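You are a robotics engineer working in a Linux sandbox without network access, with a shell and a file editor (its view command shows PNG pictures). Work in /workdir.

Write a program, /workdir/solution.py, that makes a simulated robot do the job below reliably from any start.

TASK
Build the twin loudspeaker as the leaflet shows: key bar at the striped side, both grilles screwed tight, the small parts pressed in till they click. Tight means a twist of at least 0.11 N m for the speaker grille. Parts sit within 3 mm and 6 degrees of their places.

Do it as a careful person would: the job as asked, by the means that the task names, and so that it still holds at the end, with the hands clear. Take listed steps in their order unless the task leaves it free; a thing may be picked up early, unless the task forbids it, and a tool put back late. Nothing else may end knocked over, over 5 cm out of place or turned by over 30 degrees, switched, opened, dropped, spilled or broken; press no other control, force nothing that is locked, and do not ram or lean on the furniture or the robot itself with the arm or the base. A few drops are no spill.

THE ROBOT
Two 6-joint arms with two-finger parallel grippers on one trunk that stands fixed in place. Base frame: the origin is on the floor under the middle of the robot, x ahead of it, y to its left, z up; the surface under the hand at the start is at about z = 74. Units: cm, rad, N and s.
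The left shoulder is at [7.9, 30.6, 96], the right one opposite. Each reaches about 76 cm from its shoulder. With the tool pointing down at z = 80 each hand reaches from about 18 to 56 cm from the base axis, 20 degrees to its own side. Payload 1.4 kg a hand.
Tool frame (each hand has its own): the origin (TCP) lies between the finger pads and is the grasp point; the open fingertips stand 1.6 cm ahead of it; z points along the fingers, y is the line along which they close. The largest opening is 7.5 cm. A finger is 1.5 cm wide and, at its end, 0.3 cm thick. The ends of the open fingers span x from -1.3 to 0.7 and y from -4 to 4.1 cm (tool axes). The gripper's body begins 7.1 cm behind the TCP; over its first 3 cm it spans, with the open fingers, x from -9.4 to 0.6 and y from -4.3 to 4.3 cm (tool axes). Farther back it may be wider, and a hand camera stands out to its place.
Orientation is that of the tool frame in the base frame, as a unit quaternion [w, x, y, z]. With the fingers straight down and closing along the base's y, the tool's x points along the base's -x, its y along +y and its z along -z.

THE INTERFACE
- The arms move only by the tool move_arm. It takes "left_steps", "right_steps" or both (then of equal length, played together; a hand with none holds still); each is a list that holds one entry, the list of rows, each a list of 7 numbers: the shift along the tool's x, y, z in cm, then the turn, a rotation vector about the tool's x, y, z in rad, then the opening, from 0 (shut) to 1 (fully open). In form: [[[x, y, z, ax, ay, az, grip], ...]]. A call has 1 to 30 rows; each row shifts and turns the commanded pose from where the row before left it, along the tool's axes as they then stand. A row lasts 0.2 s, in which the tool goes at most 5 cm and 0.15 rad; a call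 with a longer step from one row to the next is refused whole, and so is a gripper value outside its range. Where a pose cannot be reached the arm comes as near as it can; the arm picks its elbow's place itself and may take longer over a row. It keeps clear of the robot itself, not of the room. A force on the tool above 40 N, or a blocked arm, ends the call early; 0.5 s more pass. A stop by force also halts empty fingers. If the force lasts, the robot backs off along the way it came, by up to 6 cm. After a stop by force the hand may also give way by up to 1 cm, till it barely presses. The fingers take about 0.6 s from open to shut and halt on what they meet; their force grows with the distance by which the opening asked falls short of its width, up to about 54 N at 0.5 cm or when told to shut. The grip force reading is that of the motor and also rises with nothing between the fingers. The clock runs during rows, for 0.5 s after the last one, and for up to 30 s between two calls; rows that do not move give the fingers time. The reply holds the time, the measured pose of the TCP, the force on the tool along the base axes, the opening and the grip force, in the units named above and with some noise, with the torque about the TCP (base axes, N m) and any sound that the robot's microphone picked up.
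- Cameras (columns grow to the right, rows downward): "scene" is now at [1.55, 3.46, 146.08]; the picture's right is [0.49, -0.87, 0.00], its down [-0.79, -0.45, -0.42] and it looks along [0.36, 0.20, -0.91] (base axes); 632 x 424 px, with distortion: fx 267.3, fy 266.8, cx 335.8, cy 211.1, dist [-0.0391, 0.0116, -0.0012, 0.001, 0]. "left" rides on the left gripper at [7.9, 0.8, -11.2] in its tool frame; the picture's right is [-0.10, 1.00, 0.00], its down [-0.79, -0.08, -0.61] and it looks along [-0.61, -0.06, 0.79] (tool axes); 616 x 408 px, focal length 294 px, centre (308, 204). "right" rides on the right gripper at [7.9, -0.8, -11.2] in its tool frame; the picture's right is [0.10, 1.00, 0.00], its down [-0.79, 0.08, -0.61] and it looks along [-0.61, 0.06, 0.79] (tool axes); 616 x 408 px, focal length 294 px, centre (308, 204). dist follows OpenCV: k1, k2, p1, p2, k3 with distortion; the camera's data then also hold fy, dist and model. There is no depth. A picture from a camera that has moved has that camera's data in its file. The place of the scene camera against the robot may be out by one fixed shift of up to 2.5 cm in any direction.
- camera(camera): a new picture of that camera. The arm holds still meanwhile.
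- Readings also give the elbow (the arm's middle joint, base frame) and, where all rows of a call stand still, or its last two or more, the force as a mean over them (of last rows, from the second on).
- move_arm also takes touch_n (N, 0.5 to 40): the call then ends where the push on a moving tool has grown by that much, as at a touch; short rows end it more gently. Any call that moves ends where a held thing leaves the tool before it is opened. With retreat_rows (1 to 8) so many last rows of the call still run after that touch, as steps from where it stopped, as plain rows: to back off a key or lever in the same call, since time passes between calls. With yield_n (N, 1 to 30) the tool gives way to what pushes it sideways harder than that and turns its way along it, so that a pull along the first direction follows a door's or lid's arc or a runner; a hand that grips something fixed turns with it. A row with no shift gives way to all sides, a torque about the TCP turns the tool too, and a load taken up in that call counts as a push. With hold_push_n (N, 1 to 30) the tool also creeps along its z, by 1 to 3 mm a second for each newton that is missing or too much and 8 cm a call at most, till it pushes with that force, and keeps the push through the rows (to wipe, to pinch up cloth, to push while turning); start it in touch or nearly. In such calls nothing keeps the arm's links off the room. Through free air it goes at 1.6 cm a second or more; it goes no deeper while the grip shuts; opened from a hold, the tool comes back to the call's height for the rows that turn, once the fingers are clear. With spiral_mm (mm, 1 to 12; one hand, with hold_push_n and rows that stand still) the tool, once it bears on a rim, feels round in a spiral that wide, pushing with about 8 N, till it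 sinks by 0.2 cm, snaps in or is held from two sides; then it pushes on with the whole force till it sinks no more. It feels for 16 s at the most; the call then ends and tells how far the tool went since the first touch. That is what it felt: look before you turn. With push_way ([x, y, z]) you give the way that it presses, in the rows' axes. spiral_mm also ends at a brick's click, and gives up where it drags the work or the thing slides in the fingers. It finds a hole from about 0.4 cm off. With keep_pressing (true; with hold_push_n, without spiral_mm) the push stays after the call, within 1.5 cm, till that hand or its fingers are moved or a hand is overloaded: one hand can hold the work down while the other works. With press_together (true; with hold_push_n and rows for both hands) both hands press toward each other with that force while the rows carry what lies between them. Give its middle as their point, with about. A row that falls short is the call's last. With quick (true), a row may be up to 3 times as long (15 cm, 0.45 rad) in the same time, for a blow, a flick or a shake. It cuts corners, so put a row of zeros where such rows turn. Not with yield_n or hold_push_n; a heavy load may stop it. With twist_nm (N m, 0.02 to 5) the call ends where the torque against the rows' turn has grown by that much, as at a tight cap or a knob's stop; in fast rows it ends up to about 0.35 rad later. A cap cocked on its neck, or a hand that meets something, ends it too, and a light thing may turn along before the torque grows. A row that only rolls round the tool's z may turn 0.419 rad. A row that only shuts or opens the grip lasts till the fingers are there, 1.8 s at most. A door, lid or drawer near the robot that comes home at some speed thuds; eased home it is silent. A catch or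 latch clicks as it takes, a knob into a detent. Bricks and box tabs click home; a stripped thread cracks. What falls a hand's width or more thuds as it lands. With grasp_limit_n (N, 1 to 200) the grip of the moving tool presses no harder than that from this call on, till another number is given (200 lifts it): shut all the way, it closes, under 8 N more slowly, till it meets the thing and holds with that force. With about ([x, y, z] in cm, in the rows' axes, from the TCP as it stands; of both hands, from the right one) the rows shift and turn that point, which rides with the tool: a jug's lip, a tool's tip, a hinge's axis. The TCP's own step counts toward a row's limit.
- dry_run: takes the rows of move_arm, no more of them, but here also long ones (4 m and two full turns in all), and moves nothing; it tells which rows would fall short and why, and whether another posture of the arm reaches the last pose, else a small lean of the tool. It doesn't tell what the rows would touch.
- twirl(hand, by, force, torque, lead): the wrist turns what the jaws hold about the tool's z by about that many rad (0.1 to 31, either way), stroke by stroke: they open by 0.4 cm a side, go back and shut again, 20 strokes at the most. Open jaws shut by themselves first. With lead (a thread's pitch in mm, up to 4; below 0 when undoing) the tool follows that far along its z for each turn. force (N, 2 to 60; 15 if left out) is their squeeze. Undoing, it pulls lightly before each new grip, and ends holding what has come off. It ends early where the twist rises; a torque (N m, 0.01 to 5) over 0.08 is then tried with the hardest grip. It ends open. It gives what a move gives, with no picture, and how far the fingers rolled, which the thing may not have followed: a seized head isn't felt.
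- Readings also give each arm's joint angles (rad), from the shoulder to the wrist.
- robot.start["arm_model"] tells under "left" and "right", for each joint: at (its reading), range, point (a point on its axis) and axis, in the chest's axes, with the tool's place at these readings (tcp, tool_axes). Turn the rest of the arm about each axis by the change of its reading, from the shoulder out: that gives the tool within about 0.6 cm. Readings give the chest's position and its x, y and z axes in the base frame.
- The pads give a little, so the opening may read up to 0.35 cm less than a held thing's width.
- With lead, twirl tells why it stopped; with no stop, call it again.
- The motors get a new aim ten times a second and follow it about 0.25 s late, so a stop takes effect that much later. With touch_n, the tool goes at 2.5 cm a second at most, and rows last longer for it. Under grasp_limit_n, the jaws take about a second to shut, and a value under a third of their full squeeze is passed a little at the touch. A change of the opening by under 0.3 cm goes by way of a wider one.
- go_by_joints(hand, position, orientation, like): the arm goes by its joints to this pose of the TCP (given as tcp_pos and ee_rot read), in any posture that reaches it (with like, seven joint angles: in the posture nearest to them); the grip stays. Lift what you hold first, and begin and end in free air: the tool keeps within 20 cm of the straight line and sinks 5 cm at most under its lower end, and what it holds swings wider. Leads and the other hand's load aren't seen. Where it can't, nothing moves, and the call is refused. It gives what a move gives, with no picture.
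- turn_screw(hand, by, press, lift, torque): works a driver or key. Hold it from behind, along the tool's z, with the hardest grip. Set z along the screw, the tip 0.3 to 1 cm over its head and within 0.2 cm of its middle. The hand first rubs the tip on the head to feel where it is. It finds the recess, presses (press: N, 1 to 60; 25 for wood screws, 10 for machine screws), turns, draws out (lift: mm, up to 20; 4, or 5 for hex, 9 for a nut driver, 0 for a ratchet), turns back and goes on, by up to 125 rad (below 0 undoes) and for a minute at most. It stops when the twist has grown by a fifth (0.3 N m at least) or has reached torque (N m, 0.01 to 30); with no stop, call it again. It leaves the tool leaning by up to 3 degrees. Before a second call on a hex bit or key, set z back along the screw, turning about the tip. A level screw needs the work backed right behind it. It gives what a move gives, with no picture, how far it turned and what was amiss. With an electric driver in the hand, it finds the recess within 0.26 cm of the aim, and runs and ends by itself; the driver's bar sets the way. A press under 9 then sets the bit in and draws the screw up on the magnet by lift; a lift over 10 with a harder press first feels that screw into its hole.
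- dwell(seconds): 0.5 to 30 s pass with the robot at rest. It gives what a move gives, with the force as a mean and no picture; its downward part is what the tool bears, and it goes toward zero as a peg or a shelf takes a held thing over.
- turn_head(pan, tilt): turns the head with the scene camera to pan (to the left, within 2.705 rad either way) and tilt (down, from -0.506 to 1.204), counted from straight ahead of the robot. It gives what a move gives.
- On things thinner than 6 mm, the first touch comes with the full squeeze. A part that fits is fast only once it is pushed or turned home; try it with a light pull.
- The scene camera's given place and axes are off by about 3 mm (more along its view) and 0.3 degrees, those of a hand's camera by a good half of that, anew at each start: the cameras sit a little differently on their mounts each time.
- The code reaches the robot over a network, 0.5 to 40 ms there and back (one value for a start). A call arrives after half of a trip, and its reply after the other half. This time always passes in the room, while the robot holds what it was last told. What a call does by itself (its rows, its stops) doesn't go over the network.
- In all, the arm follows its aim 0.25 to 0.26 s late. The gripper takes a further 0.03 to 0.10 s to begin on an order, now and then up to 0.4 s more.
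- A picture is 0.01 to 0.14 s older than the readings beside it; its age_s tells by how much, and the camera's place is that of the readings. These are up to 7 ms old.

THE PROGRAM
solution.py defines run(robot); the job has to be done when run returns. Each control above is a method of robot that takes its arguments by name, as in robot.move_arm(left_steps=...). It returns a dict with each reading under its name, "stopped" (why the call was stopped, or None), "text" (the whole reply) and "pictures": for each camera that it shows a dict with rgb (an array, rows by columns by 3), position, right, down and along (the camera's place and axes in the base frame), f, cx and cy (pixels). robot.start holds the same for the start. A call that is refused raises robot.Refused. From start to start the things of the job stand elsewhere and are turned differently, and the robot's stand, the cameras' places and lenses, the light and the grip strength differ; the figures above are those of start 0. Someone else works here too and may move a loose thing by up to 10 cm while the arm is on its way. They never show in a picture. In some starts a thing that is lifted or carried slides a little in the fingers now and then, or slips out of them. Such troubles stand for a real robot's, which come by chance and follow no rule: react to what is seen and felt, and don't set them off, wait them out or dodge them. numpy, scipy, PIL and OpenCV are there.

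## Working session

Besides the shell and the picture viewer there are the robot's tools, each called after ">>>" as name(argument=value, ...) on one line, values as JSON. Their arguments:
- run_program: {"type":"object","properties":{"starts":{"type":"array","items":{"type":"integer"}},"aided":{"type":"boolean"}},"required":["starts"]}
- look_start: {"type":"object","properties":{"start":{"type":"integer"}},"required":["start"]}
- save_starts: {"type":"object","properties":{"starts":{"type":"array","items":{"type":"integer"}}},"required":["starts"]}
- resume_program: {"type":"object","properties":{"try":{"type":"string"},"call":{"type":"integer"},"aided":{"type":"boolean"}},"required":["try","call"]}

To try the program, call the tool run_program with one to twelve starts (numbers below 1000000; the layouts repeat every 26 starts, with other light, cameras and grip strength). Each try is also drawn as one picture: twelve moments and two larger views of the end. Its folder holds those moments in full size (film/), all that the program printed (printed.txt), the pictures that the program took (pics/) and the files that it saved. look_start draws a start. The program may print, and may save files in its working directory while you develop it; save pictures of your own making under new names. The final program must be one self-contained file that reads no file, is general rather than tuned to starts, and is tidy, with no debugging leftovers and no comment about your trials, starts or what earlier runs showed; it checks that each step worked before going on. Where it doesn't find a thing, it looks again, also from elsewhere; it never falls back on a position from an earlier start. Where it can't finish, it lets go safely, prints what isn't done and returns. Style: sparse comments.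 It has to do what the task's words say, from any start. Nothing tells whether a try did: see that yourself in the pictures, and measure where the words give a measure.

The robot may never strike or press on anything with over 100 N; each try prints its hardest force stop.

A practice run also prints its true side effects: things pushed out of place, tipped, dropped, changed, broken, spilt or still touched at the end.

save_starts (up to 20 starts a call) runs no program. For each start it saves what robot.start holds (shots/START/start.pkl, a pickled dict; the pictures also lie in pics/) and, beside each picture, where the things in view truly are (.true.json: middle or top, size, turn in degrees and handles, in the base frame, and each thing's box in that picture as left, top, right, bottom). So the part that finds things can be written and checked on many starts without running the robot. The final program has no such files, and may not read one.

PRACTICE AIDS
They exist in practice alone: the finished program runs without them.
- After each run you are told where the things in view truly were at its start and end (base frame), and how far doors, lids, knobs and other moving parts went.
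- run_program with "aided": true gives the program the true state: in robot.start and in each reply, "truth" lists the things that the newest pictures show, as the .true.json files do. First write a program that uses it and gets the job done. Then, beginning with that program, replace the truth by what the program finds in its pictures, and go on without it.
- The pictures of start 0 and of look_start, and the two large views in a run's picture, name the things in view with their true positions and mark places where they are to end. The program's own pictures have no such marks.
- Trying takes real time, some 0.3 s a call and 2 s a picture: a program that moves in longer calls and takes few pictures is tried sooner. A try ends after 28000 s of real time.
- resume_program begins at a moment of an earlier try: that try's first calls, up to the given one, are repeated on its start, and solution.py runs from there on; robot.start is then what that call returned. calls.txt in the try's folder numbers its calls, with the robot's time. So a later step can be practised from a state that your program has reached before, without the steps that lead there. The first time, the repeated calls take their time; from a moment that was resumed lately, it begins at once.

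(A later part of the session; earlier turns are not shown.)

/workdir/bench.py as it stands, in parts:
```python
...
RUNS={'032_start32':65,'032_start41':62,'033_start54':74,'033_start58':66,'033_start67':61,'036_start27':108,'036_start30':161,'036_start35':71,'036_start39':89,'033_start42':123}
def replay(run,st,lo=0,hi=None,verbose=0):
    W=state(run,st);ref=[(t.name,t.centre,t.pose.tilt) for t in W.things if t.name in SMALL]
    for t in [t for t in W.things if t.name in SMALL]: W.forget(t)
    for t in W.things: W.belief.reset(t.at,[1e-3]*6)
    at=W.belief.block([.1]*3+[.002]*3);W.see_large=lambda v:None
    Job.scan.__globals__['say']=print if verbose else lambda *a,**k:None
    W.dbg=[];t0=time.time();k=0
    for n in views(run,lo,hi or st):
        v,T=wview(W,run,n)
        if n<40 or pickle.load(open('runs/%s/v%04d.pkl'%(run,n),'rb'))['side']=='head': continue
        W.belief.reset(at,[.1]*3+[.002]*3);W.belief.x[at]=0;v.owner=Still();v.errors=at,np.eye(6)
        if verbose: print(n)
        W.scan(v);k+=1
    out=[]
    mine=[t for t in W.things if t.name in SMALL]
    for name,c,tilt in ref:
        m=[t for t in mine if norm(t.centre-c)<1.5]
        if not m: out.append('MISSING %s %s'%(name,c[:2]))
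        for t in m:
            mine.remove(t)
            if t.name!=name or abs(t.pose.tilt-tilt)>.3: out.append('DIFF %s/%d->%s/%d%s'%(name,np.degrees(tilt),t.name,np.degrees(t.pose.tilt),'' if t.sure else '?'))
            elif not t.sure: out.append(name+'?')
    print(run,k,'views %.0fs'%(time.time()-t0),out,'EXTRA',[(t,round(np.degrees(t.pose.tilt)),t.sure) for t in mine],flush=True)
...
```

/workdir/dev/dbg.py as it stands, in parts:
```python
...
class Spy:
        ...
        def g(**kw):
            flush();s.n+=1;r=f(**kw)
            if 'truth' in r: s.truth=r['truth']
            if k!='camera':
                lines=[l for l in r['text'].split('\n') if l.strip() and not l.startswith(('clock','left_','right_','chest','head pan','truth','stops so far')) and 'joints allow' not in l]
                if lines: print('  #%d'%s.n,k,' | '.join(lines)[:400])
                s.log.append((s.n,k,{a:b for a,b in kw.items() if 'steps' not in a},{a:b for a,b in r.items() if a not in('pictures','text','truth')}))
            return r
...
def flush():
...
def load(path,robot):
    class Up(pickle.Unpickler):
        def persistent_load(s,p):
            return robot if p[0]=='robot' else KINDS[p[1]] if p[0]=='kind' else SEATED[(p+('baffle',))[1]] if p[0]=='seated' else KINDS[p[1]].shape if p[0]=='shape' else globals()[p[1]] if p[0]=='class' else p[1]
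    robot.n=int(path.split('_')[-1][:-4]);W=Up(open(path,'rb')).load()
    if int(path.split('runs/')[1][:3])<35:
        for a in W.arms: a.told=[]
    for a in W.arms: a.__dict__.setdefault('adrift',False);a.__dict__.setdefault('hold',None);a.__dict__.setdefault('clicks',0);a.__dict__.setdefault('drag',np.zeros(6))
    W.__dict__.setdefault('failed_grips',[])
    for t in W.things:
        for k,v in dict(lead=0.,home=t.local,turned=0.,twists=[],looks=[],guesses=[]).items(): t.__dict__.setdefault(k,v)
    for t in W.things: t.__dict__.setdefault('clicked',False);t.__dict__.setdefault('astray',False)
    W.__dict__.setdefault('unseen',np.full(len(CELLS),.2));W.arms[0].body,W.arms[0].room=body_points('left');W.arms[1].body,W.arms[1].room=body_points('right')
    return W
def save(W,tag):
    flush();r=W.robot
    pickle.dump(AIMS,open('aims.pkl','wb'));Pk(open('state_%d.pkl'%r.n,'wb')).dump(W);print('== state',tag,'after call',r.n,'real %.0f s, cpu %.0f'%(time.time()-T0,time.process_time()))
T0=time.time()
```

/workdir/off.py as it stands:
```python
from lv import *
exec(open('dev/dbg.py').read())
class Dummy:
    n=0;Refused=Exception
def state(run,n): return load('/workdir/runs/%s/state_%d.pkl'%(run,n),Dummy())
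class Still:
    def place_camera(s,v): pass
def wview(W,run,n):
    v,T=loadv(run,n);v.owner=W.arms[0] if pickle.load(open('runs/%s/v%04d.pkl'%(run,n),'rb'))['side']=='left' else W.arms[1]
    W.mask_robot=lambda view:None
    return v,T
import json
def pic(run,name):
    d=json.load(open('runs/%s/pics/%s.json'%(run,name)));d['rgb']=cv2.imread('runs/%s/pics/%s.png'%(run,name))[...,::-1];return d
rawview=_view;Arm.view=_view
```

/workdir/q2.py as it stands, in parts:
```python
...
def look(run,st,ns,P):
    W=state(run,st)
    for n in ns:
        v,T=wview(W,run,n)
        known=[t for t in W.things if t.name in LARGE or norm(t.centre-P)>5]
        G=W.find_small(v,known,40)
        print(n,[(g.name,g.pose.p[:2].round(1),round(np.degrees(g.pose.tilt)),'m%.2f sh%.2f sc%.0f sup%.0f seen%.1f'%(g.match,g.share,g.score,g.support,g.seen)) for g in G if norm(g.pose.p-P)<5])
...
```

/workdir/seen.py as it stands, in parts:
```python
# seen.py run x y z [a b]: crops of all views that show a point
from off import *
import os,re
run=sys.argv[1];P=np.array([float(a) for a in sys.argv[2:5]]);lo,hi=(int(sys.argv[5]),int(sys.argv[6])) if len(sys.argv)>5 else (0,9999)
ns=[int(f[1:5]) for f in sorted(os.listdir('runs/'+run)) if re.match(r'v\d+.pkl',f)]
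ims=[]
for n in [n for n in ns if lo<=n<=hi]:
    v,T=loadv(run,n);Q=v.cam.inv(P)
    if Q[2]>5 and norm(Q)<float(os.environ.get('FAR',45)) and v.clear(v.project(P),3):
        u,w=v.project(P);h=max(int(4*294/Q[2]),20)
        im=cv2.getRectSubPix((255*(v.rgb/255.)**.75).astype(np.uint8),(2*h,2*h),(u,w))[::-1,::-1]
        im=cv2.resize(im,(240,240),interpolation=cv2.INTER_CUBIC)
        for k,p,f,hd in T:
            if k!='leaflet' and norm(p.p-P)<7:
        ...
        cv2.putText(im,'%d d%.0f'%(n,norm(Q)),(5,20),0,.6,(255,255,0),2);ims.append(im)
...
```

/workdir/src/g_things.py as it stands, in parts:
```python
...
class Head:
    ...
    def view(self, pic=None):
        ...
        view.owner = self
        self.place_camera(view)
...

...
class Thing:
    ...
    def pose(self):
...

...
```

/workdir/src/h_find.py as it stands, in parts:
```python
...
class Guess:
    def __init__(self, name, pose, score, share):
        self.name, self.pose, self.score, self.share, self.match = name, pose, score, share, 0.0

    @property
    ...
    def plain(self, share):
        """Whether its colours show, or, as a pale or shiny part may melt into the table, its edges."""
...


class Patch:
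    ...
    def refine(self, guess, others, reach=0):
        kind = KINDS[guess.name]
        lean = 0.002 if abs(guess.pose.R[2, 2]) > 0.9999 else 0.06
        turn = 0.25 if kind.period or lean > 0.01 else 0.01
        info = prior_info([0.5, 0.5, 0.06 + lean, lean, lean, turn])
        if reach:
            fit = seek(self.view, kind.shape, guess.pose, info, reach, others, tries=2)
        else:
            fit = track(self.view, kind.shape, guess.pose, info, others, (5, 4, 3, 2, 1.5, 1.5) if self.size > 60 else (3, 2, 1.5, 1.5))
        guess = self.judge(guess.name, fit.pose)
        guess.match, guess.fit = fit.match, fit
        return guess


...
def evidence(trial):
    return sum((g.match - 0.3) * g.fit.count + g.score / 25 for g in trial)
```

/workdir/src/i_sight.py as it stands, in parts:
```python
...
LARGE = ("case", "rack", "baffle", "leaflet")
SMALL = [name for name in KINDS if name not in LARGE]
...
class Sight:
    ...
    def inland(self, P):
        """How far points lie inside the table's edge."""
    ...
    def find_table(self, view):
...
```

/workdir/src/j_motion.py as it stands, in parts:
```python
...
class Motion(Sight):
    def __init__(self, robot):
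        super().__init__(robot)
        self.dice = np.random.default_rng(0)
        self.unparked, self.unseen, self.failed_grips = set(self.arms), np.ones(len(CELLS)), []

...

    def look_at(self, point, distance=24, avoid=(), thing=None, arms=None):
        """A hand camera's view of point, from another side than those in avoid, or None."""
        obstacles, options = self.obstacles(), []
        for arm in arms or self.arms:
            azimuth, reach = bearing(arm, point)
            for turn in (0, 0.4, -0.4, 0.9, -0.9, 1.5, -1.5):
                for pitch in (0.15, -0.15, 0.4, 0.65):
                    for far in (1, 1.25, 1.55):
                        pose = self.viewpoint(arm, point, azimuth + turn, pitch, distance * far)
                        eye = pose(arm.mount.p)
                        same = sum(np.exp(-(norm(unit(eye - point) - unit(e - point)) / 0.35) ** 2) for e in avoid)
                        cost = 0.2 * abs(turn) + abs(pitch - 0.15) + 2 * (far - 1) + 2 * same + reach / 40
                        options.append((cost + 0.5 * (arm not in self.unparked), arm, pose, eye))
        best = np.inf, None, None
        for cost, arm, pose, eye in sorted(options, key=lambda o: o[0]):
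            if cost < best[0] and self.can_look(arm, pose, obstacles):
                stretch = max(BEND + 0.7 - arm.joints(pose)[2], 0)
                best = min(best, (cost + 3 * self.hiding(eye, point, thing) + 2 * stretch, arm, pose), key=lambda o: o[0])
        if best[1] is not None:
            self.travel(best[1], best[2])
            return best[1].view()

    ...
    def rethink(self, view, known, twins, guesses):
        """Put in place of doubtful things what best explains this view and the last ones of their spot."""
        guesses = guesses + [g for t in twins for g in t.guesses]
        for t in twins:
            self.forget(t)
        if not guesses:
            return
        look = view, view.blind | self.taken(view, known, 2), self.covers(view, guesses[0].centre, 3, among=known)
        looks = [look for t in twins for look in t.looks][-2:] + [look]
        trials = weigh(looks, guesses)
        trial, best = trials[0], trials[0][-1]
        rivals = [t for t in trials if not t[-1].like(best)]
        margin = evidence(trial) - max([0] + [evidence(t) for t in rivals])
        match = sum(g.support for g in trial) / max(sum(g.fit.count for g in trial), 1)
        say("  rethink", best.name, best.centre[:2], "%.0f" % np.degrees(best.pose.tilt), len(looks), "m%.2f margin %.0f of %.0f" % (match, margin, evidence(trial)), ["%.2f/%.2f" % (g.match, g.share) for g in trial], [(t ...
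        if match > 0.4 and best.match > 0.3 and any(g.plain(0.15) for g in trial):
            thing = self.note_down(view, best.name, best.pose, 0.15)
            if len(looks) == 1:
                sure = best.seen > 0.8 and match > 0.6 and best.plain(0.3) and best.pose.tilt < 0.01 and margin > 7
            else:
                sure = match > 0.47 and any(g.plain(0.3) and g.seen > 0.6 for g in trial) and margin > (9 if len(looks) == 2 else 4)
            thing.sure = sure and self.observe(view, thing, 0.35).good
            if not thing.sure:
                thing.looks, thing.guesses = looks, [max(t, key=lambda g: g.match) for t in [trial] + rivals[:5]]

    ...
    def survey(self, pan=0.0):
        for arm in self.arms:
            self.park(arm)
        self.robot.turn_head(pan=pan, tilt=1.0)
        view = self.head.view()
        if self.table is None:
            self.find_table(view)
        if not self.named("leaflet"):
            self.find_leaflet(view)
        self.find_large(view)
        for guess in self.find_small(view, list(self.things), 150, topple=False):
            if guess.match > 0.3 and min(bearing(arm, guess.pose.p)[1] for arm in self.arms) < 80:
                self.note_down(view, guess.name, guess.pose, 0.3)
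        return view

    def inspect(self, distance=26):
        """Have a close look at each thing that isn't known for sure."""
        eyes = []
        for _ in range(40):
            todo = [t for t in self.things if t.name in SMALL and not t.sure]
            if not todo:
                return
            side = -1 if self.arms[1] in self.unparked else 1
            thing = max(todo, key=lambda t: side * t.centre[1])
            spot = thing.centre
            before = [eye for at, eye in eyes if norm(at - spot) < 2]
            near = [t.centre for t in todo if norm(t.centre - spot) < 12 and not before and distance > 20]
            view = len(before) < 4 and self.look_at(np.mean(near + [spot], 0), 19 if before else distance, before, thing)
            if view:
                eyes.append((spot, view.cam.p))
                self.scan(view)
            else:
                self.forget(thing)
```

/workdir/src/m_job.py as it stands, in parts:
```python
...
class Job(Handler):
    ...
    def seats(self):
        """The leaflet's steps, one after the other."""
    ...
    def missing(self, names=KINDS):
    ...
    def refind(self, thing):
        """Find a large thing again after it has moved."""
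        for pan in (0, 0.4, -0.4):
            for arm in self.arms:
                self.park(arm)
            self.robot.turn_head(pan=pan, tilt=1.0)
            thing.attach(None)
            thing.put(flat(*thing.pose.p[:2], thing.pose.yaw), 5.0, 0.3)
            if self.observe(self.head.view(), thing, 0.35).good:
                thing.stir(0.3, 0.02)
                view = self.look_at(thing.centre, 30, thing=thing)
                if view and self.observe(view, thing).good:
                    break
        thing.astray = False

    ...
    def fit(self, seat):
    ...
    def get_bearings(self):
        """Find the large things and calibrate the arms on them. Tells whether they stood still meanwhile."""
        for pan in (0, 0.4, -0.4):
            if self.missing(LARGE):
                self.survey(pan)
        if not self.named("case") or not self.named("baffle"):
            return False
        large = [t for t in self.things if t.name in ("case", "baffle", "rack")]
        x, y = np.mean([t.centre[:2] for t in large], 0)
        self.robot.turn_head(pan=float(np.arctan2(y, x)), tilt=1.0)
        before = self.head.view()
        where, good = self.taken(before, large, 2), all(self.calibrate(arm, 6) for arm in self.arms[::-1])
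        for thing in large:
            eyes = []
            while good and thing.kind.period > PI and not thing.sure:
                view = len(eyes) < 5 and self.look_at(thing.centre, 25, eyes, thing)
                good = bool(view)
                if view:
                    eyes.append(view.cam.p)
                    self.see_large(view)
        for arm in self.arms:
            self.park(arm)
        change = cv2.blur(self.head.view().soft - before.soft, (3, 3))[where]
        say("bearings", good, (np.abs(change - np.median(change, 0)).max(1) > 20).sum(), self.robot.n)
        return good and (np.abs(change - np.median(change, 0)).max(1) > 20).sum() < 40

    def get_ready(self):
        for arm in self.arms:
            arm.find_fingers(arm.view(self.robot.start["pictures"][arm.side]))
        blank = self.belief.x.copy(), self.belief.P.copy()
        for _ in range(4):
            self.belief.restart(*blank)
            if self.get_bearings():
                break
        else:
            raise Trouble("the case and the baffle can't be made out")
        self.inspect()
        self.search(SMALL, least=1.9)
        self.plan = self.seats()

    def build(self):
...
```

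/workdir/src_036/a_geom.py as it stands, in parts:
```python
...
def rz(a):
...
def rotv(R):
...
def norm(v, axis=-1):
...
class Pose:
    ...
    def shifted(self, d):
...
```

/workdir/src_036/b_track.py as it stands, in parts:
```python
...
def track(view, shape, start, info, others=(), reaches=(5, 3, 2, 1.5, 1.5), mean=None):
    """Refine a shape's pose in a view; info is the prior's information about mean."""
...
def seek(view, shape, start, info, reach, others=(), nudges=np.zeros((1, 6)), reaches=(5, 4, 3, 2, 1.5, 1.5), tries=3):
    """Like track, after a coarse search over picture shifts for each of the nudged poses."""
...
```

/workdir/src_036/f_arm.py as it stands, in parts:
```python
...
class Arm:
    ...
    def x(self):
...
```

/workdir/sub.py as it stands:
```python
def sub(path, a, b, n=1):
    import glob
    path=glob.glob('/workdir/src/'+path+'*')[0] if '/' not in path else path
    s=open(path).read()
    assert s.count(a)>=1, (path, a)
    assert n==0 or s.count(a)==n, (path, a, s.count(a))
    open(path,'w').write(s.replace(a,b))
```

```bash
cd /workdir && sleep 100; grep -h "views\|Error" b1.txt | tail -1 | cut -c1-400; grep -h "rethink" b1.txt b2.txt | awk '{print}' | grep -v " 0 1 m0.[6-9].* margin \([89]\|[0-9][0-9]\+\) of" | cut -c11-150 | head -120
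```

```text
036_start30 52 views 150s ['knob?', 'DIFF yellow/0->yellow/179?'] EXTRA [(knob at 34.7, -12.4, 66, np.True_), (tweeter at 70.6, -18.7, 0, np.True_), (rivet at 22.1, 4.6, 76, np.False_), (knob at 22.8, 43.4, 90, np.False_), (rivet at 23.1, 47.3, 90, np.False_)]
amplifier [40.06 13.84] 0 2 m0.71 margin 330 of 330 ['0.82/0.56', '0.58/0.53'] []
rivet [ 43.9  -46.11] 0 1 m0.71 margin 5 of 26 ['0.71/0.67'] [('rivet', 180)]
knob [ 37.68 -15.49] 0 1 m0.75 margin 6 of 24 ['0.75/0.36'] [('knob', 180)]
driver [ 60.71 -42.06] 0 2 m0.79 margin 71 of 151 ['0.73/0.64', '0.82/0.71'] [('driver', 71)]
knob [ 37.77 -15.36] 0 2 m0.77 margin 6 of 53 ['0.74/0.36', '0.79/0.44'] [('knob', 96)]
red [51.6  -9.59] 0 1 m0.81 margin 6 of 21 ['0.81/0.67'] [('red', 180)]
yellow [65.58 -2.9 ] 0 1 m0.87 margin 6 of 22 ['0.87/0.81'] [('yellow', 63)]
yellow [65.59 -3.14] 0 2 m0.82 margin 14 of 45 ['0.87/0.81', '0.78/0.69'] [('yellow', 66)]
amplifier [60.32 15.25] 0 2 m0.65 margin 223 of 223 ['0.66/0.40', '0.64/0.57'] []
tube [42.23 -9.29] 84 1 m0.67 margin 0 of 30 ['0.67/0.75'] [('tube', 0)]
red [41.29 -1.95] 0 1 m0.81 margin 5 of 22 ['0.81/0.70'] [('red', 180)]
white [36.   -7.52] 0 1 m0.80 margin 7 of 22 ['0.80/0.73'] [('white', 180)]
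tube [41.84 -8.56] 0 2 m0.68 margin 58 of 87 ['0.67/0.71', '0.69/0.67'] [('tube', 180)]
red [41.33 -2.07] 0 2 m0.76 margin 7 of 40 ['0.82/0.70', '0.71/0.62'] [('red', 180)]
rivet [ 39.99 -21.95] 0 1 m0.75 margin 1 of 16 ['0.75/0.88'] [('rivet', 92)]
yellow [ 57.89 -44.55] 0 1 m0.69 margin 7 of 25 ['0.69/0.86'] [('yellow', 180)]
knob [ 24.   -53.93] 74 1 m0.66 margin 0 of 29 ['0.66/0.63'] [('knob', 0)]
rivet [ 22.85 -41.65] 90 1 m0.88 margin 4 of 16 ['0.88/0.84'] [('rivet', 0)]
rivet [ 22.47 -41.78] 0 2 m0.62 margin 3 of 29 ['0.78/0.60', '0.57/0.79'] [('rivet', 180)]
red [41.34 -2.05] 0 3 m0.73 margin 12 of 58 ['0.82/0.70', '0.72/0.62', '0.66/0.55'] [('red', 180)]
rivet [ 39.97 -21.98] 0 2 m0.64 margin 2 of 33 ['0.75/0.88', '0.59/0.50'] [('rivet', 95)]
amplifier [39.92 13.82] 0 2 m0.58 margin 278 of 278 ['0.65/0.57', '0.49/0.53'] []
white [31.31 -7.78] 0 1 m0.64 margin 2 of 21 ['0.64/0.82'] [('white', 59)]
white [31.33 -7.76] 0 2 m0.71 margin 9 of 50 ['0.64/0.82', '0.78/0.80'] [('white', 54)]
tweeter [36.84 18.91] 71 1 m0.50 margin 1 of 7 ['0.50/0.01'] [('knob', 180)]
knob [ 37.63 -15.29] 0 1 m0.82 margin 5 of 37 ['0.82/0.38'] [('knob', 104)]
driver [ 60.62 -42.03] 0 2 m0.79 margin 48 of 153 ['0.75/0.66', '0.82/0.72'] [('driver', 84)]
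knob [ 37.62 -15.2 ] 0 2 m0.68 margin 14 of 72 ['0.82/0.38', '0.54/0.55'] [('tweeter', 171)]
red [51.46 -9.63] 0 1 m0.84 margin 7 of 22 ['0.84/0.68'] [('red', 180)]
yellow [65.52 -2.97] 0 1 m0.74 margin 5 of 21 ['0.74/0.86'] [('yellow', 64)]
amplifier [60.02 15.62] 0 2 m0.69 margin 138 of 258 ['0.65/0.43', '0.71/0.53'] [('amplifier', 180)]
tube [41.66 -8.4 ] 0 1 m0.72 margin 1 of 30 ['0.72/0.83'] [('tube', 82)]
red [41.17 -1.77] 0 1 m0.81 margin 6 of 22 ['0.81/0.73'] [('red', 180)]
white [35.89 -7.41] 0 1 m0.81 margin 6 of 24 ['0.81/0.82'] [('white', 180)]
tube [41.7  -8.23] 0 2 m0.71 margin 59 of 94 ['0.72/0.83', '0.71/0.77'] [('tube', 180)]
white [35.9  -7.48] 0 2 m0.81 margin 18 of 54 ['0.82/0.82', '0.80/0.88'] [('white', 52)]
red [41.15 -1.78] 0 2 m0.80 margin 9 of 44 ['0.82/0.73', '0.78/0.68'] [('red', 180)]
rivet [ 39.92 -21.63] 0 1 m0.79 margin 2 of 14 ['0.79/0.84'] [('rivet', 92)]
rivet [ 22.49 -41.5 ] 0 1 m0.61 margin 4 of 18 ['0.61/0.48'] [('rivet', 90)]
rivet [ 39.89 -21.68] 0 2 m0.70 margin 9 of 33 ['0.79/0.84', '0.67/0.45'] [('rivet', 94)]
rivet [ 27.91 -22.88] 0 1 m0.66 margin 6 of 21 ['0.66/0.63'] [('rivet', 89)]
rivet [ 39.92 -21.65] 0 3 m0.72 margin 18 of 51 ['0.80/0.84', '0.66/0.45', '0.74/0.47'] [('rivet', 93)]
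driver [21.45 64.06] 180 1 m0.24 margin 18 of 60 ['0.24/0.44'] [('driver', 65)]
driver [21.72 70.01] 180 1 m0.21 margin 9 of 56 ['0.21/0.46'] [('driver', 73)]
rivet [22.82 65.05] 96 1 m0.35 margin 5 of 5 ['0.35/0.11'] [('yellow', 61)]
red [38.44 13.22] 0 1 m0.85 margin 7 of 30 ['0.85/0.77'] [('red', 180)]
rivet [43.19 18.08] 0 1 m0.74 margin 6 of 25 ['0.74/0.66'] [('rivet', 180)]
white [41.55 -5.1 ] 0 1 m0.82 margin 7 of 24 ['0.82/0.80'] [('white', 60)]
rivet [44.84 13.04] 0 1 m0.73 margin 6 of 21 ['0.73/0.55'] [('rivet', 180)]
driver [28.3  10.07] 0 2 m0.90 margin 47 of 229 ['0.93/0.90', '0.89/0.87'] [('driver', 67)]
tweeter [21.4  12.59] 165 1 m0.26 margin 21 of 48 ['0.26/0.92'] [('tweeter', 74)]
rivet [43.21 18.07] 0 2 m0.75 margin 14 of 48 ['0.74/0.65', '0.76/0.48'] [('rivet', 180)]
driver [21.32  3.47] 74 1 m0.34 margin 10 of 22 ['0.34/0.27'] [('knob', 92)]
rivet [22.28  4.22] 76 1 m0.45 margin 7 of 7 ['0.45/0.17'] [('red', 65)]
rivet [22.34  5.7 ] 75 1 m0.40 margin 1 of 5 ['0.40/0.14'] [('white', 90)]
rivet [22.33  7.69] 74 1 m0.34 margin 4 of 4 ['0.34/0.27'] [('red', 90)]
tweeter [21.56 10.09] 162 1 m0.29 margin 11 of 38 ['0.29/0.82'] [('knob', 98)]
rivet [61.46 -0.77] 0 1 m0.81 margin 5 of 24 ['0.81/0.16'] [('rivet', 65)]
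rivet [61.57 -0.78] 0 2 m0.79 margin 21 of 56 ['0.82/0.16', '0.77/0.26'] [('rivet', 60)]
knob [ 34.77 -13.35] 44 1 m0.67 margin 3 of 41 ['0.67/0.44'] [('tweeter', 176)]
yellow [ 45.92 -12.64] 180 1 m0.83 margin 0 of 25 ['0.83/0.58'] [('yellow', 0)]
rivet [ 54.56 -36.18] 0 1 m0.64 margin 4 of 20 ['0.64/0.55'] [('rivet', 180)]
grille [ 40.83 -23.92] 0 2 m0.89 margin 93 of 218 ['0.86/0.40', '0.90/0.41'] [('grille', 80)]
knob [ 34.86 -12.38] 65 2 m0.64 margin 10 of 78 ['0.67/0.44', '0.61/0.60'] [('tweeter', 177)]
driver [27.94 -9.36] 0 2 m0.91 margin 38 of 211 ['0.93/0.89', '0.91/0.84'] [('driver', 66)]
knob [ 34.98 -13.22] 73 1 m0.83 margin 1 of 23 ['0.83/0.42'] [('knob', 0)]
rivet [22.17  4.6 ] 76 2 m0.41 margin 9 of 9 ['0.46/0.21', '0.36/-0.19'] [('red', 64)]
driver [21.48 38.51] 70 1 m0.31 margin 20 of 44 ['0.31/0.40'] [('knob', 92)]
red [38.4  13.26] 0 2 m0.82 margin 20 of 64 ['0.85/0.77', '0.79/0.74'] [('red', 180)]
knob [22.16 32.02] 90 1 m0.24 margin 11 of 17 ['0.24/0.59'] [('rivet', 90)]
rivet [22.88 29.92] 90 1 m0.37 margin 7 of 7 ['0.37/0.19'] [('red', 90)]
knob [22.21 29.  ] 91 1 m0.34 margin 12 of 19 ['0.34/0.51'] [('rivet', 90)]
knob [21.6  27.08] 89 1 m0.68 margin 6 of 13 ['0.68/0.78'] [('rivet', 90)]
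knob [ 34.06 -13.63] 0 2 m0.78 margin 2 of 45 ['0.78/0.30', '0.78/0.25'] [('knob', 72)]
tweeter [23.32 76.62] 163 1 m0.28 margin 3 of 25 ['0.28/0.47'] [('knob', 180)]
driver [21.78 64.68] 71 1 m0.43 margin 3 of 37 ['0.43/0.44'] [('tweeter', 66)]
rivet [22.4  63.02] 90 1 m0.48 margin 2 of 10 ['0.48/0.05'] [('rivet', 92)]
driver [21.52 55.12] 67 1 m0.44 margin 43 of 45 ['0.44/0.38'] [('rivet', 84)]
driver [20.62 56.75] 180 1 m0.25 margin 45 of 83 ['0.25/0.67'] [('driver', 70)]
rivet [22.32 67.66] 87 1 m0.47 margin 8 of 8 ['0.47/0.14'] [('red', 90)]
rivet [23.02 54.72] 91 1 m0.37 margin 1 of 1 ['0.37/-0.20'] [('red', 90)]
knob [21.45 66.33] 42 1 m0.54 margin 9 of 13 ['0.54/0.17'] [('rivet', 81)]
driver [21.74 64.69] 71 2 m0.38 margin 27 of 63 ['0.47/0.44', '0.33/0.36'] [('tweeter', 0)]
white [21.81 60.32] 89 1 m0.47 margin 3 of 7 ['0.47/0.05'] [('rivet', 85)]
knob [21.71 47.82] 95 1 m0.63 margin 1 of 11 ['0.63/0.36'] [('rivet', 89)]
rivet [23.17 48.91] 95 1 m0.32 margin -1 of -1 ['0.32/-0.11'] [('yellow', 90)]
rivet [22.79 54.22] 78 1 m0.29 margin -2 of -2 ['0.29/-0.12'] [('yellow', 98)]
driver [21.77 75.47] 180 1 m0.34 margin 3 of 19 ['0.34/0.49'] [('driver', 71)]
rivet [22.06 58.52] 77 1 m0.37 margin 2 of 2 ['0.37/-0.11'] [('yellow', 89)]
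white [23.16 50.42] 110 1 m0.57 margin 7 of 7 ['0.57/-0.51'] [('rivet', 78)]
driver [21.59 54.73] 68 2 m0.46 margin 74 of 78 ['0.52/0.35', '0.40/0.23'] [('rivet', 83)]
knob [21.34 67.01] 42 2 m0.41 margin 18 of 25 ['0.54/0.17', '0.25/0.92'] [('rivet', 80)]
white [23.41 56.74] 65 1 m0.57 margin 2 of 6 ['0.57/0.03'] [('rivet', 74)]
knob [22.76 43.37] 90 1 m0.49 margin 3 of 9 ['0.49/0.37'] [('rivet', 90)]
rivet [23.05 77.11] 180 1 m0.37 margin 1 of 1 ['0.37/-0.25'] []
rivet [22.33 65.63] 76 1 m0.41 margin 3 of 3 ['0.41/-0.14'] [('red', 180)]
rivet [22.74 45.3 ] 89 1 m0.37 margin 3 of 3 ['0.37/0.01'] [('red', 180)]
rivet [22.03 73.12] 86 1 m0.33 margin -0 of -0 ['0.33/-0.17'] [('red', 90)]
rivet [21.97 67.49] 88 1 m0.39 margin 2 of 2 ['0.39/-0.11'] [('red', 180)]
rivet [22.68 47.43] 91 1 m0.32 margin 1 of 1 ['0.32/0.02'] [('red', 90)]
rivet [22.05 71.3 ] 87 1 m0.34 margin -0 of -0 ['0.34/-0.23'] [('red', 90)]
white [22.61 49.48] 60 1 m0.54 margin 6 of 7 ['0.54/-0.21'] [('rivet', 91)]
rivet [23.06 47.29] 90 2 m0.45 margin 4 of 14 ['0.48/0.30', '0.43/-0.13'] [('knob', 86)]
driver [21.36 55.51] 72 3 m0.32 margin 49 of 51 ['0.26/0.35', '0.43/0.15', '0.26/0.02'] [('rivet', 85)]
rivet [44.76 13.  ] 0 2 m0.76 margin 22 of 55 ['0.73/0.55', '0.77/0.38'] [('rivet', 73)]
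knob [21.52 27.59] 86 2 m0.37 margin 18 of 30 ['0.68/0.78', '0.27/0.57'] [('rivet', 91)]
rivet [ 54.46 -36.34] 0 2 m0.70 margin 14 of 46 ['0.64/0.55', '0.75/0.48'] [('rivet', 180)]
knob [ 34.05 -13.6 ] 0 3 m0.76 margin 17 of 62 ['0.78/0.30', '0.78/0.27', '0.72/-0.08'] [('knob', 71)]
rivet [48.35 28.01] 91 1 m0.67 margin 3 of 8 ['0.67/-0.06'] [('white', 64)]
rivet [55.99 20.37] 0 1 m0.67 margin 6 of 17 ['0.67/0.54'] [('rivet', 75)]
rivet [48.05 27.69] 91 2 m0.42 margin 5 of 7 ['0.67/-0.06', '0.30/-0.05'] [('white', 61)]
rivet [55.96 20.34] 0 2 m0.71 margin 27 of 53 ['0.67/0.54', '0.72/0.35'] [('rivet', 73)]
tweeter [48.01 25.68] 70 1 m0.36 margin 0 of 2 ['0.36/0.00'] [('white', 64)]
rivet [33.32  9.99] 0 1 m0.62 margin 3 of 20 ['0.62/0.68'] [('rivet', 89)]
yellow [35.15 -8.49] 0 1 m0.84 margin 5 of 32 ['0.84/0.97'] [('yellow', 63)]
knob [61.99 -6.49] 0 2 m0.75 margin 33 of 62 ['0.73/0.43', '0.76/0.29'] [('knob', 81)]
tube [ 36.39 -22.86] 0 1 m0.73 margin 7 of 51 ['0.73/0.76'] [('tube', 77)]
white [38.24 -1.31] 0 1 m0.81 margin 6 of 31 ['0.81/0.96'] [('white', 55)]
rivet [45.71 -7.39] 0 1 m0.76 margin 7 of 20 ['0.76/0.52'] [('rivet', 180)]
driver [ 44.22 -12.56] 0 2 m0.81 margin 45 of 164 ['0.74/0.71', '0.85/0.85'] [('driver', 67)]
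```

```bash
cd /workdir && cat > e6.py <<'E'
from sub import sub
sub('h_','''        self.name, self.pose, self.score, self.share, self.match = name, pose, score, share, 0.0
''','''        self.name, self.pose, self.rest, self.score, self.share, self.match = name, pose, pose, score, share, 0.0
''')
sub('h_','''        lean = 0.002 if abs(guess.pose.R[2, 2]) > 0.9999 else 0.06
''','''        rest = guess.rest.shifted((guess.centre - guess.rest(kind.centre)) * [1, 1, 0])
        lean = 0.002 if abs(rest.R[2, 2]) > 0.9999 else 0.05
''')
sub('h_','''            fit = seek(self.view, kind.shape, guess.pose, info, reach, others, tries=2)
''','''            fit = seek(self.view, kind.shape, rest, info, reach, others, tries=2)
''')
sub('h_','''            fit = track(self.view, kind.shape, guess.pose, info, others, (5,''','''            fit = track(self.view, kind.shape, rest, info, others, (5,''')
sub('h_','''        guess.match, guess.fit = fit.match, fit
''','''        guess.match, guess.fit, guess.rest = fit.match, fit, Pose(rest.p, rz(rotv(fit.pose.R @ rest.R.T)[2]) @ rest.R)
''')
sub('h_','''    return sum((g.match - 0.3) * g.fit.count + g.score / 25 for g in trial)
''','''    return sum((g.match - 0.3) * g.fit.count + g.score / 25 for g in trial) + 6 * (trial[0].rest.tilt < 0.01)
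''')
sub('j_','''                sure = best.seen > 0.8 and match > 0.6 and best.plain(0.3) and best.pose.tilt < 0.01 and margin > 7
            else:
                sure = match > 0.47 and any(g.plain(0.3) and g.seen > 0.6 for g in trial) and margin > (9 if len(looks) == 2 else 4)
''','''                sure = best.seen > 0.8 and match > 0.6 and best.plain(0.3) and best.pose.tilt < 0.01 and margin > 10 and not self.wary
            else:
                sure = match > 0.47 and any(g.plain(0.3) and g.seen > 0.6 for g in trial) and (margin > 10 or len(looks) > 2)
''')
sub('j_','''        self.dice = np.random.default_rng(0)
''','''        self.dice, self.wary = np.random.default_rng(0), False
''')
sub('j_','''    def look_at(self, point, distance=24, avoid=(), thing=None, arms=None):
''','''    def look_at(self, point, distance=24, avoid=(), thing=None, slant=0.15):
''')
sub('j_','''        for arm in arms or self.arms:
''','''        for arm in self.arms:
''')
sub('j_','''abs(pitch - 0.15) + 2 * (far - 1)''','''abs(pitch - slant) + 2 * (far - 1)''')
sub('j_','''            view = len(before) < 4 and self.look_at(np.mean(near + [spot], 0), 19 if before else distance, before, thing)
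''','''            view = len(before) < 4 and self.look_at(np.mean(near + [spot], 0), 19 if thing.looks else distance,
                                                    before + [look[0].cam.p for look in thing.looks], thing, 0.15 + 0.4 * (len(thing.looks) == 1))
''')
sub('j_','''            near = [t.centre for t in todo if norm(t.centre - spot) < 12 and not before and distance > 20]
''','''            near = [t.centre for t in todo if norm(t.centre - spot) < 12 and not before and not thing.looks and distance > 20]
''')
sub('j_','''        for _ in range(40):
            todo = [t for t in self.things if t.name in SMALL and not t.sure]
''','''        for _ in range(60):
            todo = [t for t in self.things if t.name in SMALL and not t.sure]
''')
sub('m_','''        for pan in (0, 0.4, -0.4):
            if self.missing(LARGE):
                self.survey(pan)
''','''        surveys = [self.survey(pan) for pan in (0, 0.4, -0.4) if self.missing(LARGE)]
''')
sub('m_','''        change = cv2.blur(self.head.view().soft - before.soft, (3, 3))[where]
''','''        self.head.place_camera(surveys[0])
        self.find_table(surveys[0])
        change = cv2.blur(self.head.view().soft - before.soft, (3, 3))[where]
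''')
sub('m_','''        self.plan = self.seats()
''','''        self.plan, self.wary = self.seats(), True
''')
sub('dev/dbg.py',"    W.__dict__.setdefault('failed_grips',[])","    W.__dict__.setdefault('failed_grips',[]);W.__dict__.setdefault('wary',True)")
sub('dev/dbg.py',"    flush();r=W.robot\n","    flush();r=W.robot\n    for t in W.things: t.looks,t.guesses=[],[]\n")
sub('/workdir/bench.py',"W.see_large=lambda v:None","W.see_large=lambda v:None;W.wary=False")
E
python e6.py; grep -n "arms=\|look_at(" src/*.py | cut -c1-170; cat > q16.py <<'E'
from off import *
for run,st in (('036_start30',161),('036_start35',71),('033_start54',74),('036_start27',108)):
    W=state(run,st);print(run,W.table.round(1).tolist(),W.belief.x[W.head.at][:3])
E
python q16.py; FAR=40 python seen.py 036_start30 21.7 55 74.5 0 161
```

```text
src/j_motion.py:126:    def look_at(self, point, distance=24, avoid=(), thing=None, slant=0.15):
src/j_motion.py:316:            view = len(before) < 4 and self.look_at(np.mean(near + [spot], 0), 19 if thing.looks else distance,
src/l_handle.py:308:            view = len(eyes) < 5 and self.look_at(thing.centre, 16 + thing.kind.size / 2, eyes, thing)
src/l_handle.py:330:        view, fits, local = arm.view() if arm else self.look_at(thing.centre, 20, thing=thing), [], thing.home
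src/m_job.py:45:            view = self.look_at(point, 26, eyes)
src/m_job.py:79:                view = self.look_at(thing.centre, 30, thing=thing)
src/m_job.py:233:                view = len(eyes) < 5 and self.look_at(thing.centre, 25, eyes, thing)
036_start30 [[21.0, -50.0], [93.7, -50.2], [94.0, 81.4], [21.3, 81.6]] [ 0.97 -0.48 -0.37]
036_start35 [[21.8, 80.3], [22.2, -51.2], [94.8, -51.0], [94.4, 80.5]] [ 0.47  0.23 -0.3 ]
033_start54 [[22.9, 70.9], [23.6, -61.5], [96.3, -61.1], [95.6, 71.3]] [-1.33  0.66 -0.4 ]
036_start27 [[26.7, 62.4], [27.1, -69.8], [100.0, -69.5], [99.6, 62.6]] [ 0.43 -0.61 -0.63]
4
```

View /workdir/v/a.png

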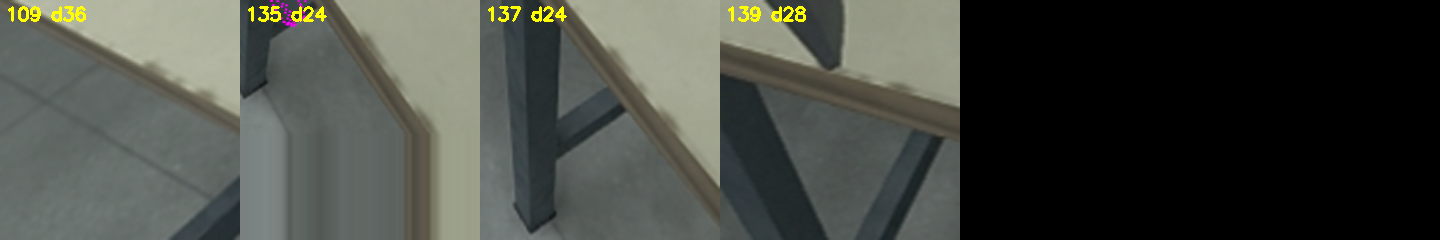

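```bash
cd /workdir && cat > q16.py <<'E'
from bench import *
for run,st in RUNS.items():
    W=state(run,st);W.table+=W.belief.x[W.head.at][:2]
    print(run,np.round([norm(W.table[0]-W.table[1]),norm(W.table[1]-W.table[2])],1),sorted([(round(float(W.inland(t.centre)),1),t.name) for t in W.things if t.name in SMALL])[:3])
E
python q16.py
```

```text
032_start32 [132.1  72.9] [(6.5, 'rivet'), (6.7, 'grille'), (8.6, 'white')]
032_start41 [132.   72.6] [(3.2, 'rivet'), (3.9, 'knob'), (8.7, 'rivet')]
033_start54 [132.4  72.7] [(8.7, 'grille'), (10.3, 'driver'), (11.5, 'rivet')]
033_start58 [131.3  72.9] [(7.1, 'rivet'), (7.3, 'grille'), (9.2, 'white')]
033_start67 [ 72.8 132.5] [(3.9, 'rivet'), (4.9, 'knob'), (9.5, 'rivet')]
036_start27 [132.1  72.9] [(5.2, 'radio'), (6.5, 'grille'), (9.0, 'tube')]
036_start30 [ 72.7 131.6] [(5.8, 'driver'), (6.1, 'driver'), (12.0, 'knob')]
036_start35 [131.5  72.6] [(3.8, 'rivet'), (5.5, 'rivet'), (7.9, 'pad')]
036_start39 [131.4  72.2] [(5.6, 'rivet'), (7.1, 'grille'), (8.6, 'driver')]
033_start42 [131.2  72.2] [(8.4, 'driver'), (10.0, 'white'), (10.8, 'driver')]
```

```bash
cd /workdir && cat > q17.py <<'E'
import re,glob,collections
D=collections.defaultdict(list)
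for f in sorted(glob.glob('runs/03[3-6]*/printed.txt')):
    name=None
    for l in open(f):
        m=re.match(r'fit (\w+)',l)
        if m: name=m[1]
        if 'seated?' in l and name in('pad','battery','amplifier','baffle','driver','grille'):
            l=l[l.index('seated?'):];m=re.findall(r'match ([\d.]+) of (\d+)',l);a=re.findall(r'array\(\[([^\]]*)\]',l)
            v=[float(x) for x in a[0].split(',')]
            D[name].append('%s %s/%s z%.1f t%.1f xy%.1f'%(f[5:16].replace('_start','/'),m[0][0],m[1][0],v[2],(v[3]**2+v[4]**2)**.5,(v[0]**2+v[1]**2)**.5))
for k,v in D.items(): print(k);print('  ',' | '.join(v))
E
python q17.py
```

```text
pad
   033/42 0.96/0.94 z-0.2 t2.1 xy0.9 | 033/42 0.86/0.84 z0.2 t2.0 xy1.1 | 033/54 0.96/0.96 z0.3 t1.0 xy0.3 | 033/54 0.96/0.96 z0.2 t1.1 xy0.3 | 033/58 0.97/0.96 z-0.1 t1.0 xy0.9 | 033/58 0.88/0.85 z0.1 t2.0 xy1.4 | 033/67 0.95/0.95 z0.0 t0.5 xy0.5 | 033/67 0.92/0.92 z-0.6 t0.9 xy1.4 | 036/27 0.90/0.87 z-0.2 t2.0 xy0.9 | 036/27 0.88/0.48 z2.7 t15.5 xy1.4 | 036/27 0.94/0.92 z0.2 t2.0 xy1.9 | 036/30 0.97/0.97 z0.0 t1.8 xy0.4 | 036/30 0.98/0.98 z-0.2 t0.1 xy1.2 | 036/35 0.88/0.81 z-7.6 t2.8 xy5.7 | 036/35 0.87/0.74 z-7.6 t2.8 xy5.7 | 036/39 0.87/0.86 z0.6 t1.4 xy0.6
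battery
   033/42 0.61/0.60 z-0.6 t0.3 xy1.7 | 033/54 0.58/0.60 z-0.7 t0.6 xy2.3 | 033/58 0.52/0.51 z0.4 t1.6 xy1.1 | 033/67 0.65/0.62 z-1.6 t1.1 xy1.5 | 036/27 0.69/0.65 z-0.7 t1.2 xy1.4 | 036/30 0.63/0.61 z1.4 t1.2 xy1.2 | 036/35 0.69/0.69 z1.2 t0.5 xy1.1 | 036/39 0.57/0.51 z2.5 t3.4 xy1.0
amplifier
   033/42 0.62/0.59 z0.2 t1.0 xy0.4 | 033/54 0.49/0.48 z0.6 t0.4 xy0.6 | 033/58 0.46/0.46 z0.0 t0.6 xy0.6 | 033/67 0.65/0.64 z0.3 t0.2 xy0.2 | 036/27 0.51/0.51 z-0.0 t0.1 xy0.4 | 036/30 0.51/0.51 z-0.2 t0.2 xy0.6 | 036/35 0.57/0.56 z0.4 t1.2 xy0.6 | 036/39 0.51/0.51 z-0.0 t0.8 xy0.4
baffle
   033/42 0.86/0.86 z0.5 t0.1 xy0.7 | 033/54 0.83/0.82 z0.8 t0.1 xy0.8 | 033/58 0.80/0.80 z0.6 t0.1 xy0.7 | 033/67 0.87/0.87 z0.3 t0.0 xy0.9 | 034/67 0.83/0.83 z0.3 t0.1 xy1.2 | 035/67 0.88/0.88 z0.3 t0.1 xy0.9 | 036/27 0.84/0.84 z0.3 t0.1 xy0.9 | 036/30 0.90/0.90 z0.2 t0.1 xy0.6 | 036/35 0.80/0.79 z0.7 t0.1 xy1.4 | 036/39 0.81/0.81 z0.7 t0.1 xy0.6
driver
   033/54 0.64/0.66 z1.2 t0.4 xy0.1 | 033/54 0.57/0.63 z6.7 t3.3 xy5.9 | 033/58 0.55/0.63 z5.6 t3.1 xy5.2 | 033/58 0.57/0.57 z6.1 t1.7 xy6.5 | 033/67 0.71/0.53 z-5.0 t4.7 xy0.7 | 033/67 0.46/0.39 z10.0 t8.3 xy0.8 | 036/27 0.75/0.75 z0.3 t0.5 xy0.0 | 036/30 0.81/0.81 z0.2 t0.1 xy0.8 | 036/30 0.86/0.85 z-0.0 t0.9 xy0.8 | 036/35 0.74/0.74 z-0.1 t1.0 xy0.6 | 036/39 0.77/0.27 z4.6 t0.6 xy0.2 | 036/39 0.75/0.25 z4.4 t1.8 xy0.3 | 036/39 0.68/0.39 z3.5 t7.4 xy2.6 | 036/39 0.69/0.39 z3.9 t7.6 xy3.1 | 036/39 0.77/0.22 z4.8 t1.1 xy0.2 | 036/39 0.67/0.39 z3.9 t7.6 xy3.3 | 036/39 0.70/0.33 z3.8 t7.6 xy3.0 | 036/39 0.71/0.36 z3.7 t7.6 xy3.1 | 036/39 0.80/0.79 z0.0 t0.9 xy1.1
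grille
   033/54 0.81/0.81 z-3.2 t0.6 xy0.2 | 033/54 0.86/0.86 z-2.9 t0.3 xy0.8 | 033/58 0.84/0.84 z-3.0 t0.3 xy0.3 | 033/58 0.85/0.85 z-2.8 t0.4 xy0.4 | 036/27 0.86/0.86 z-3.4 t0.1 xy0.2 | 036/30 0.89/0.88 z-2.7 t0.6 xy0.7 | 036/30 0.89/0.89 z-3.1 t0.1 xy0.2 | 036/39 0.86/0.87 z-2.6 t0.2 xy0.1
```

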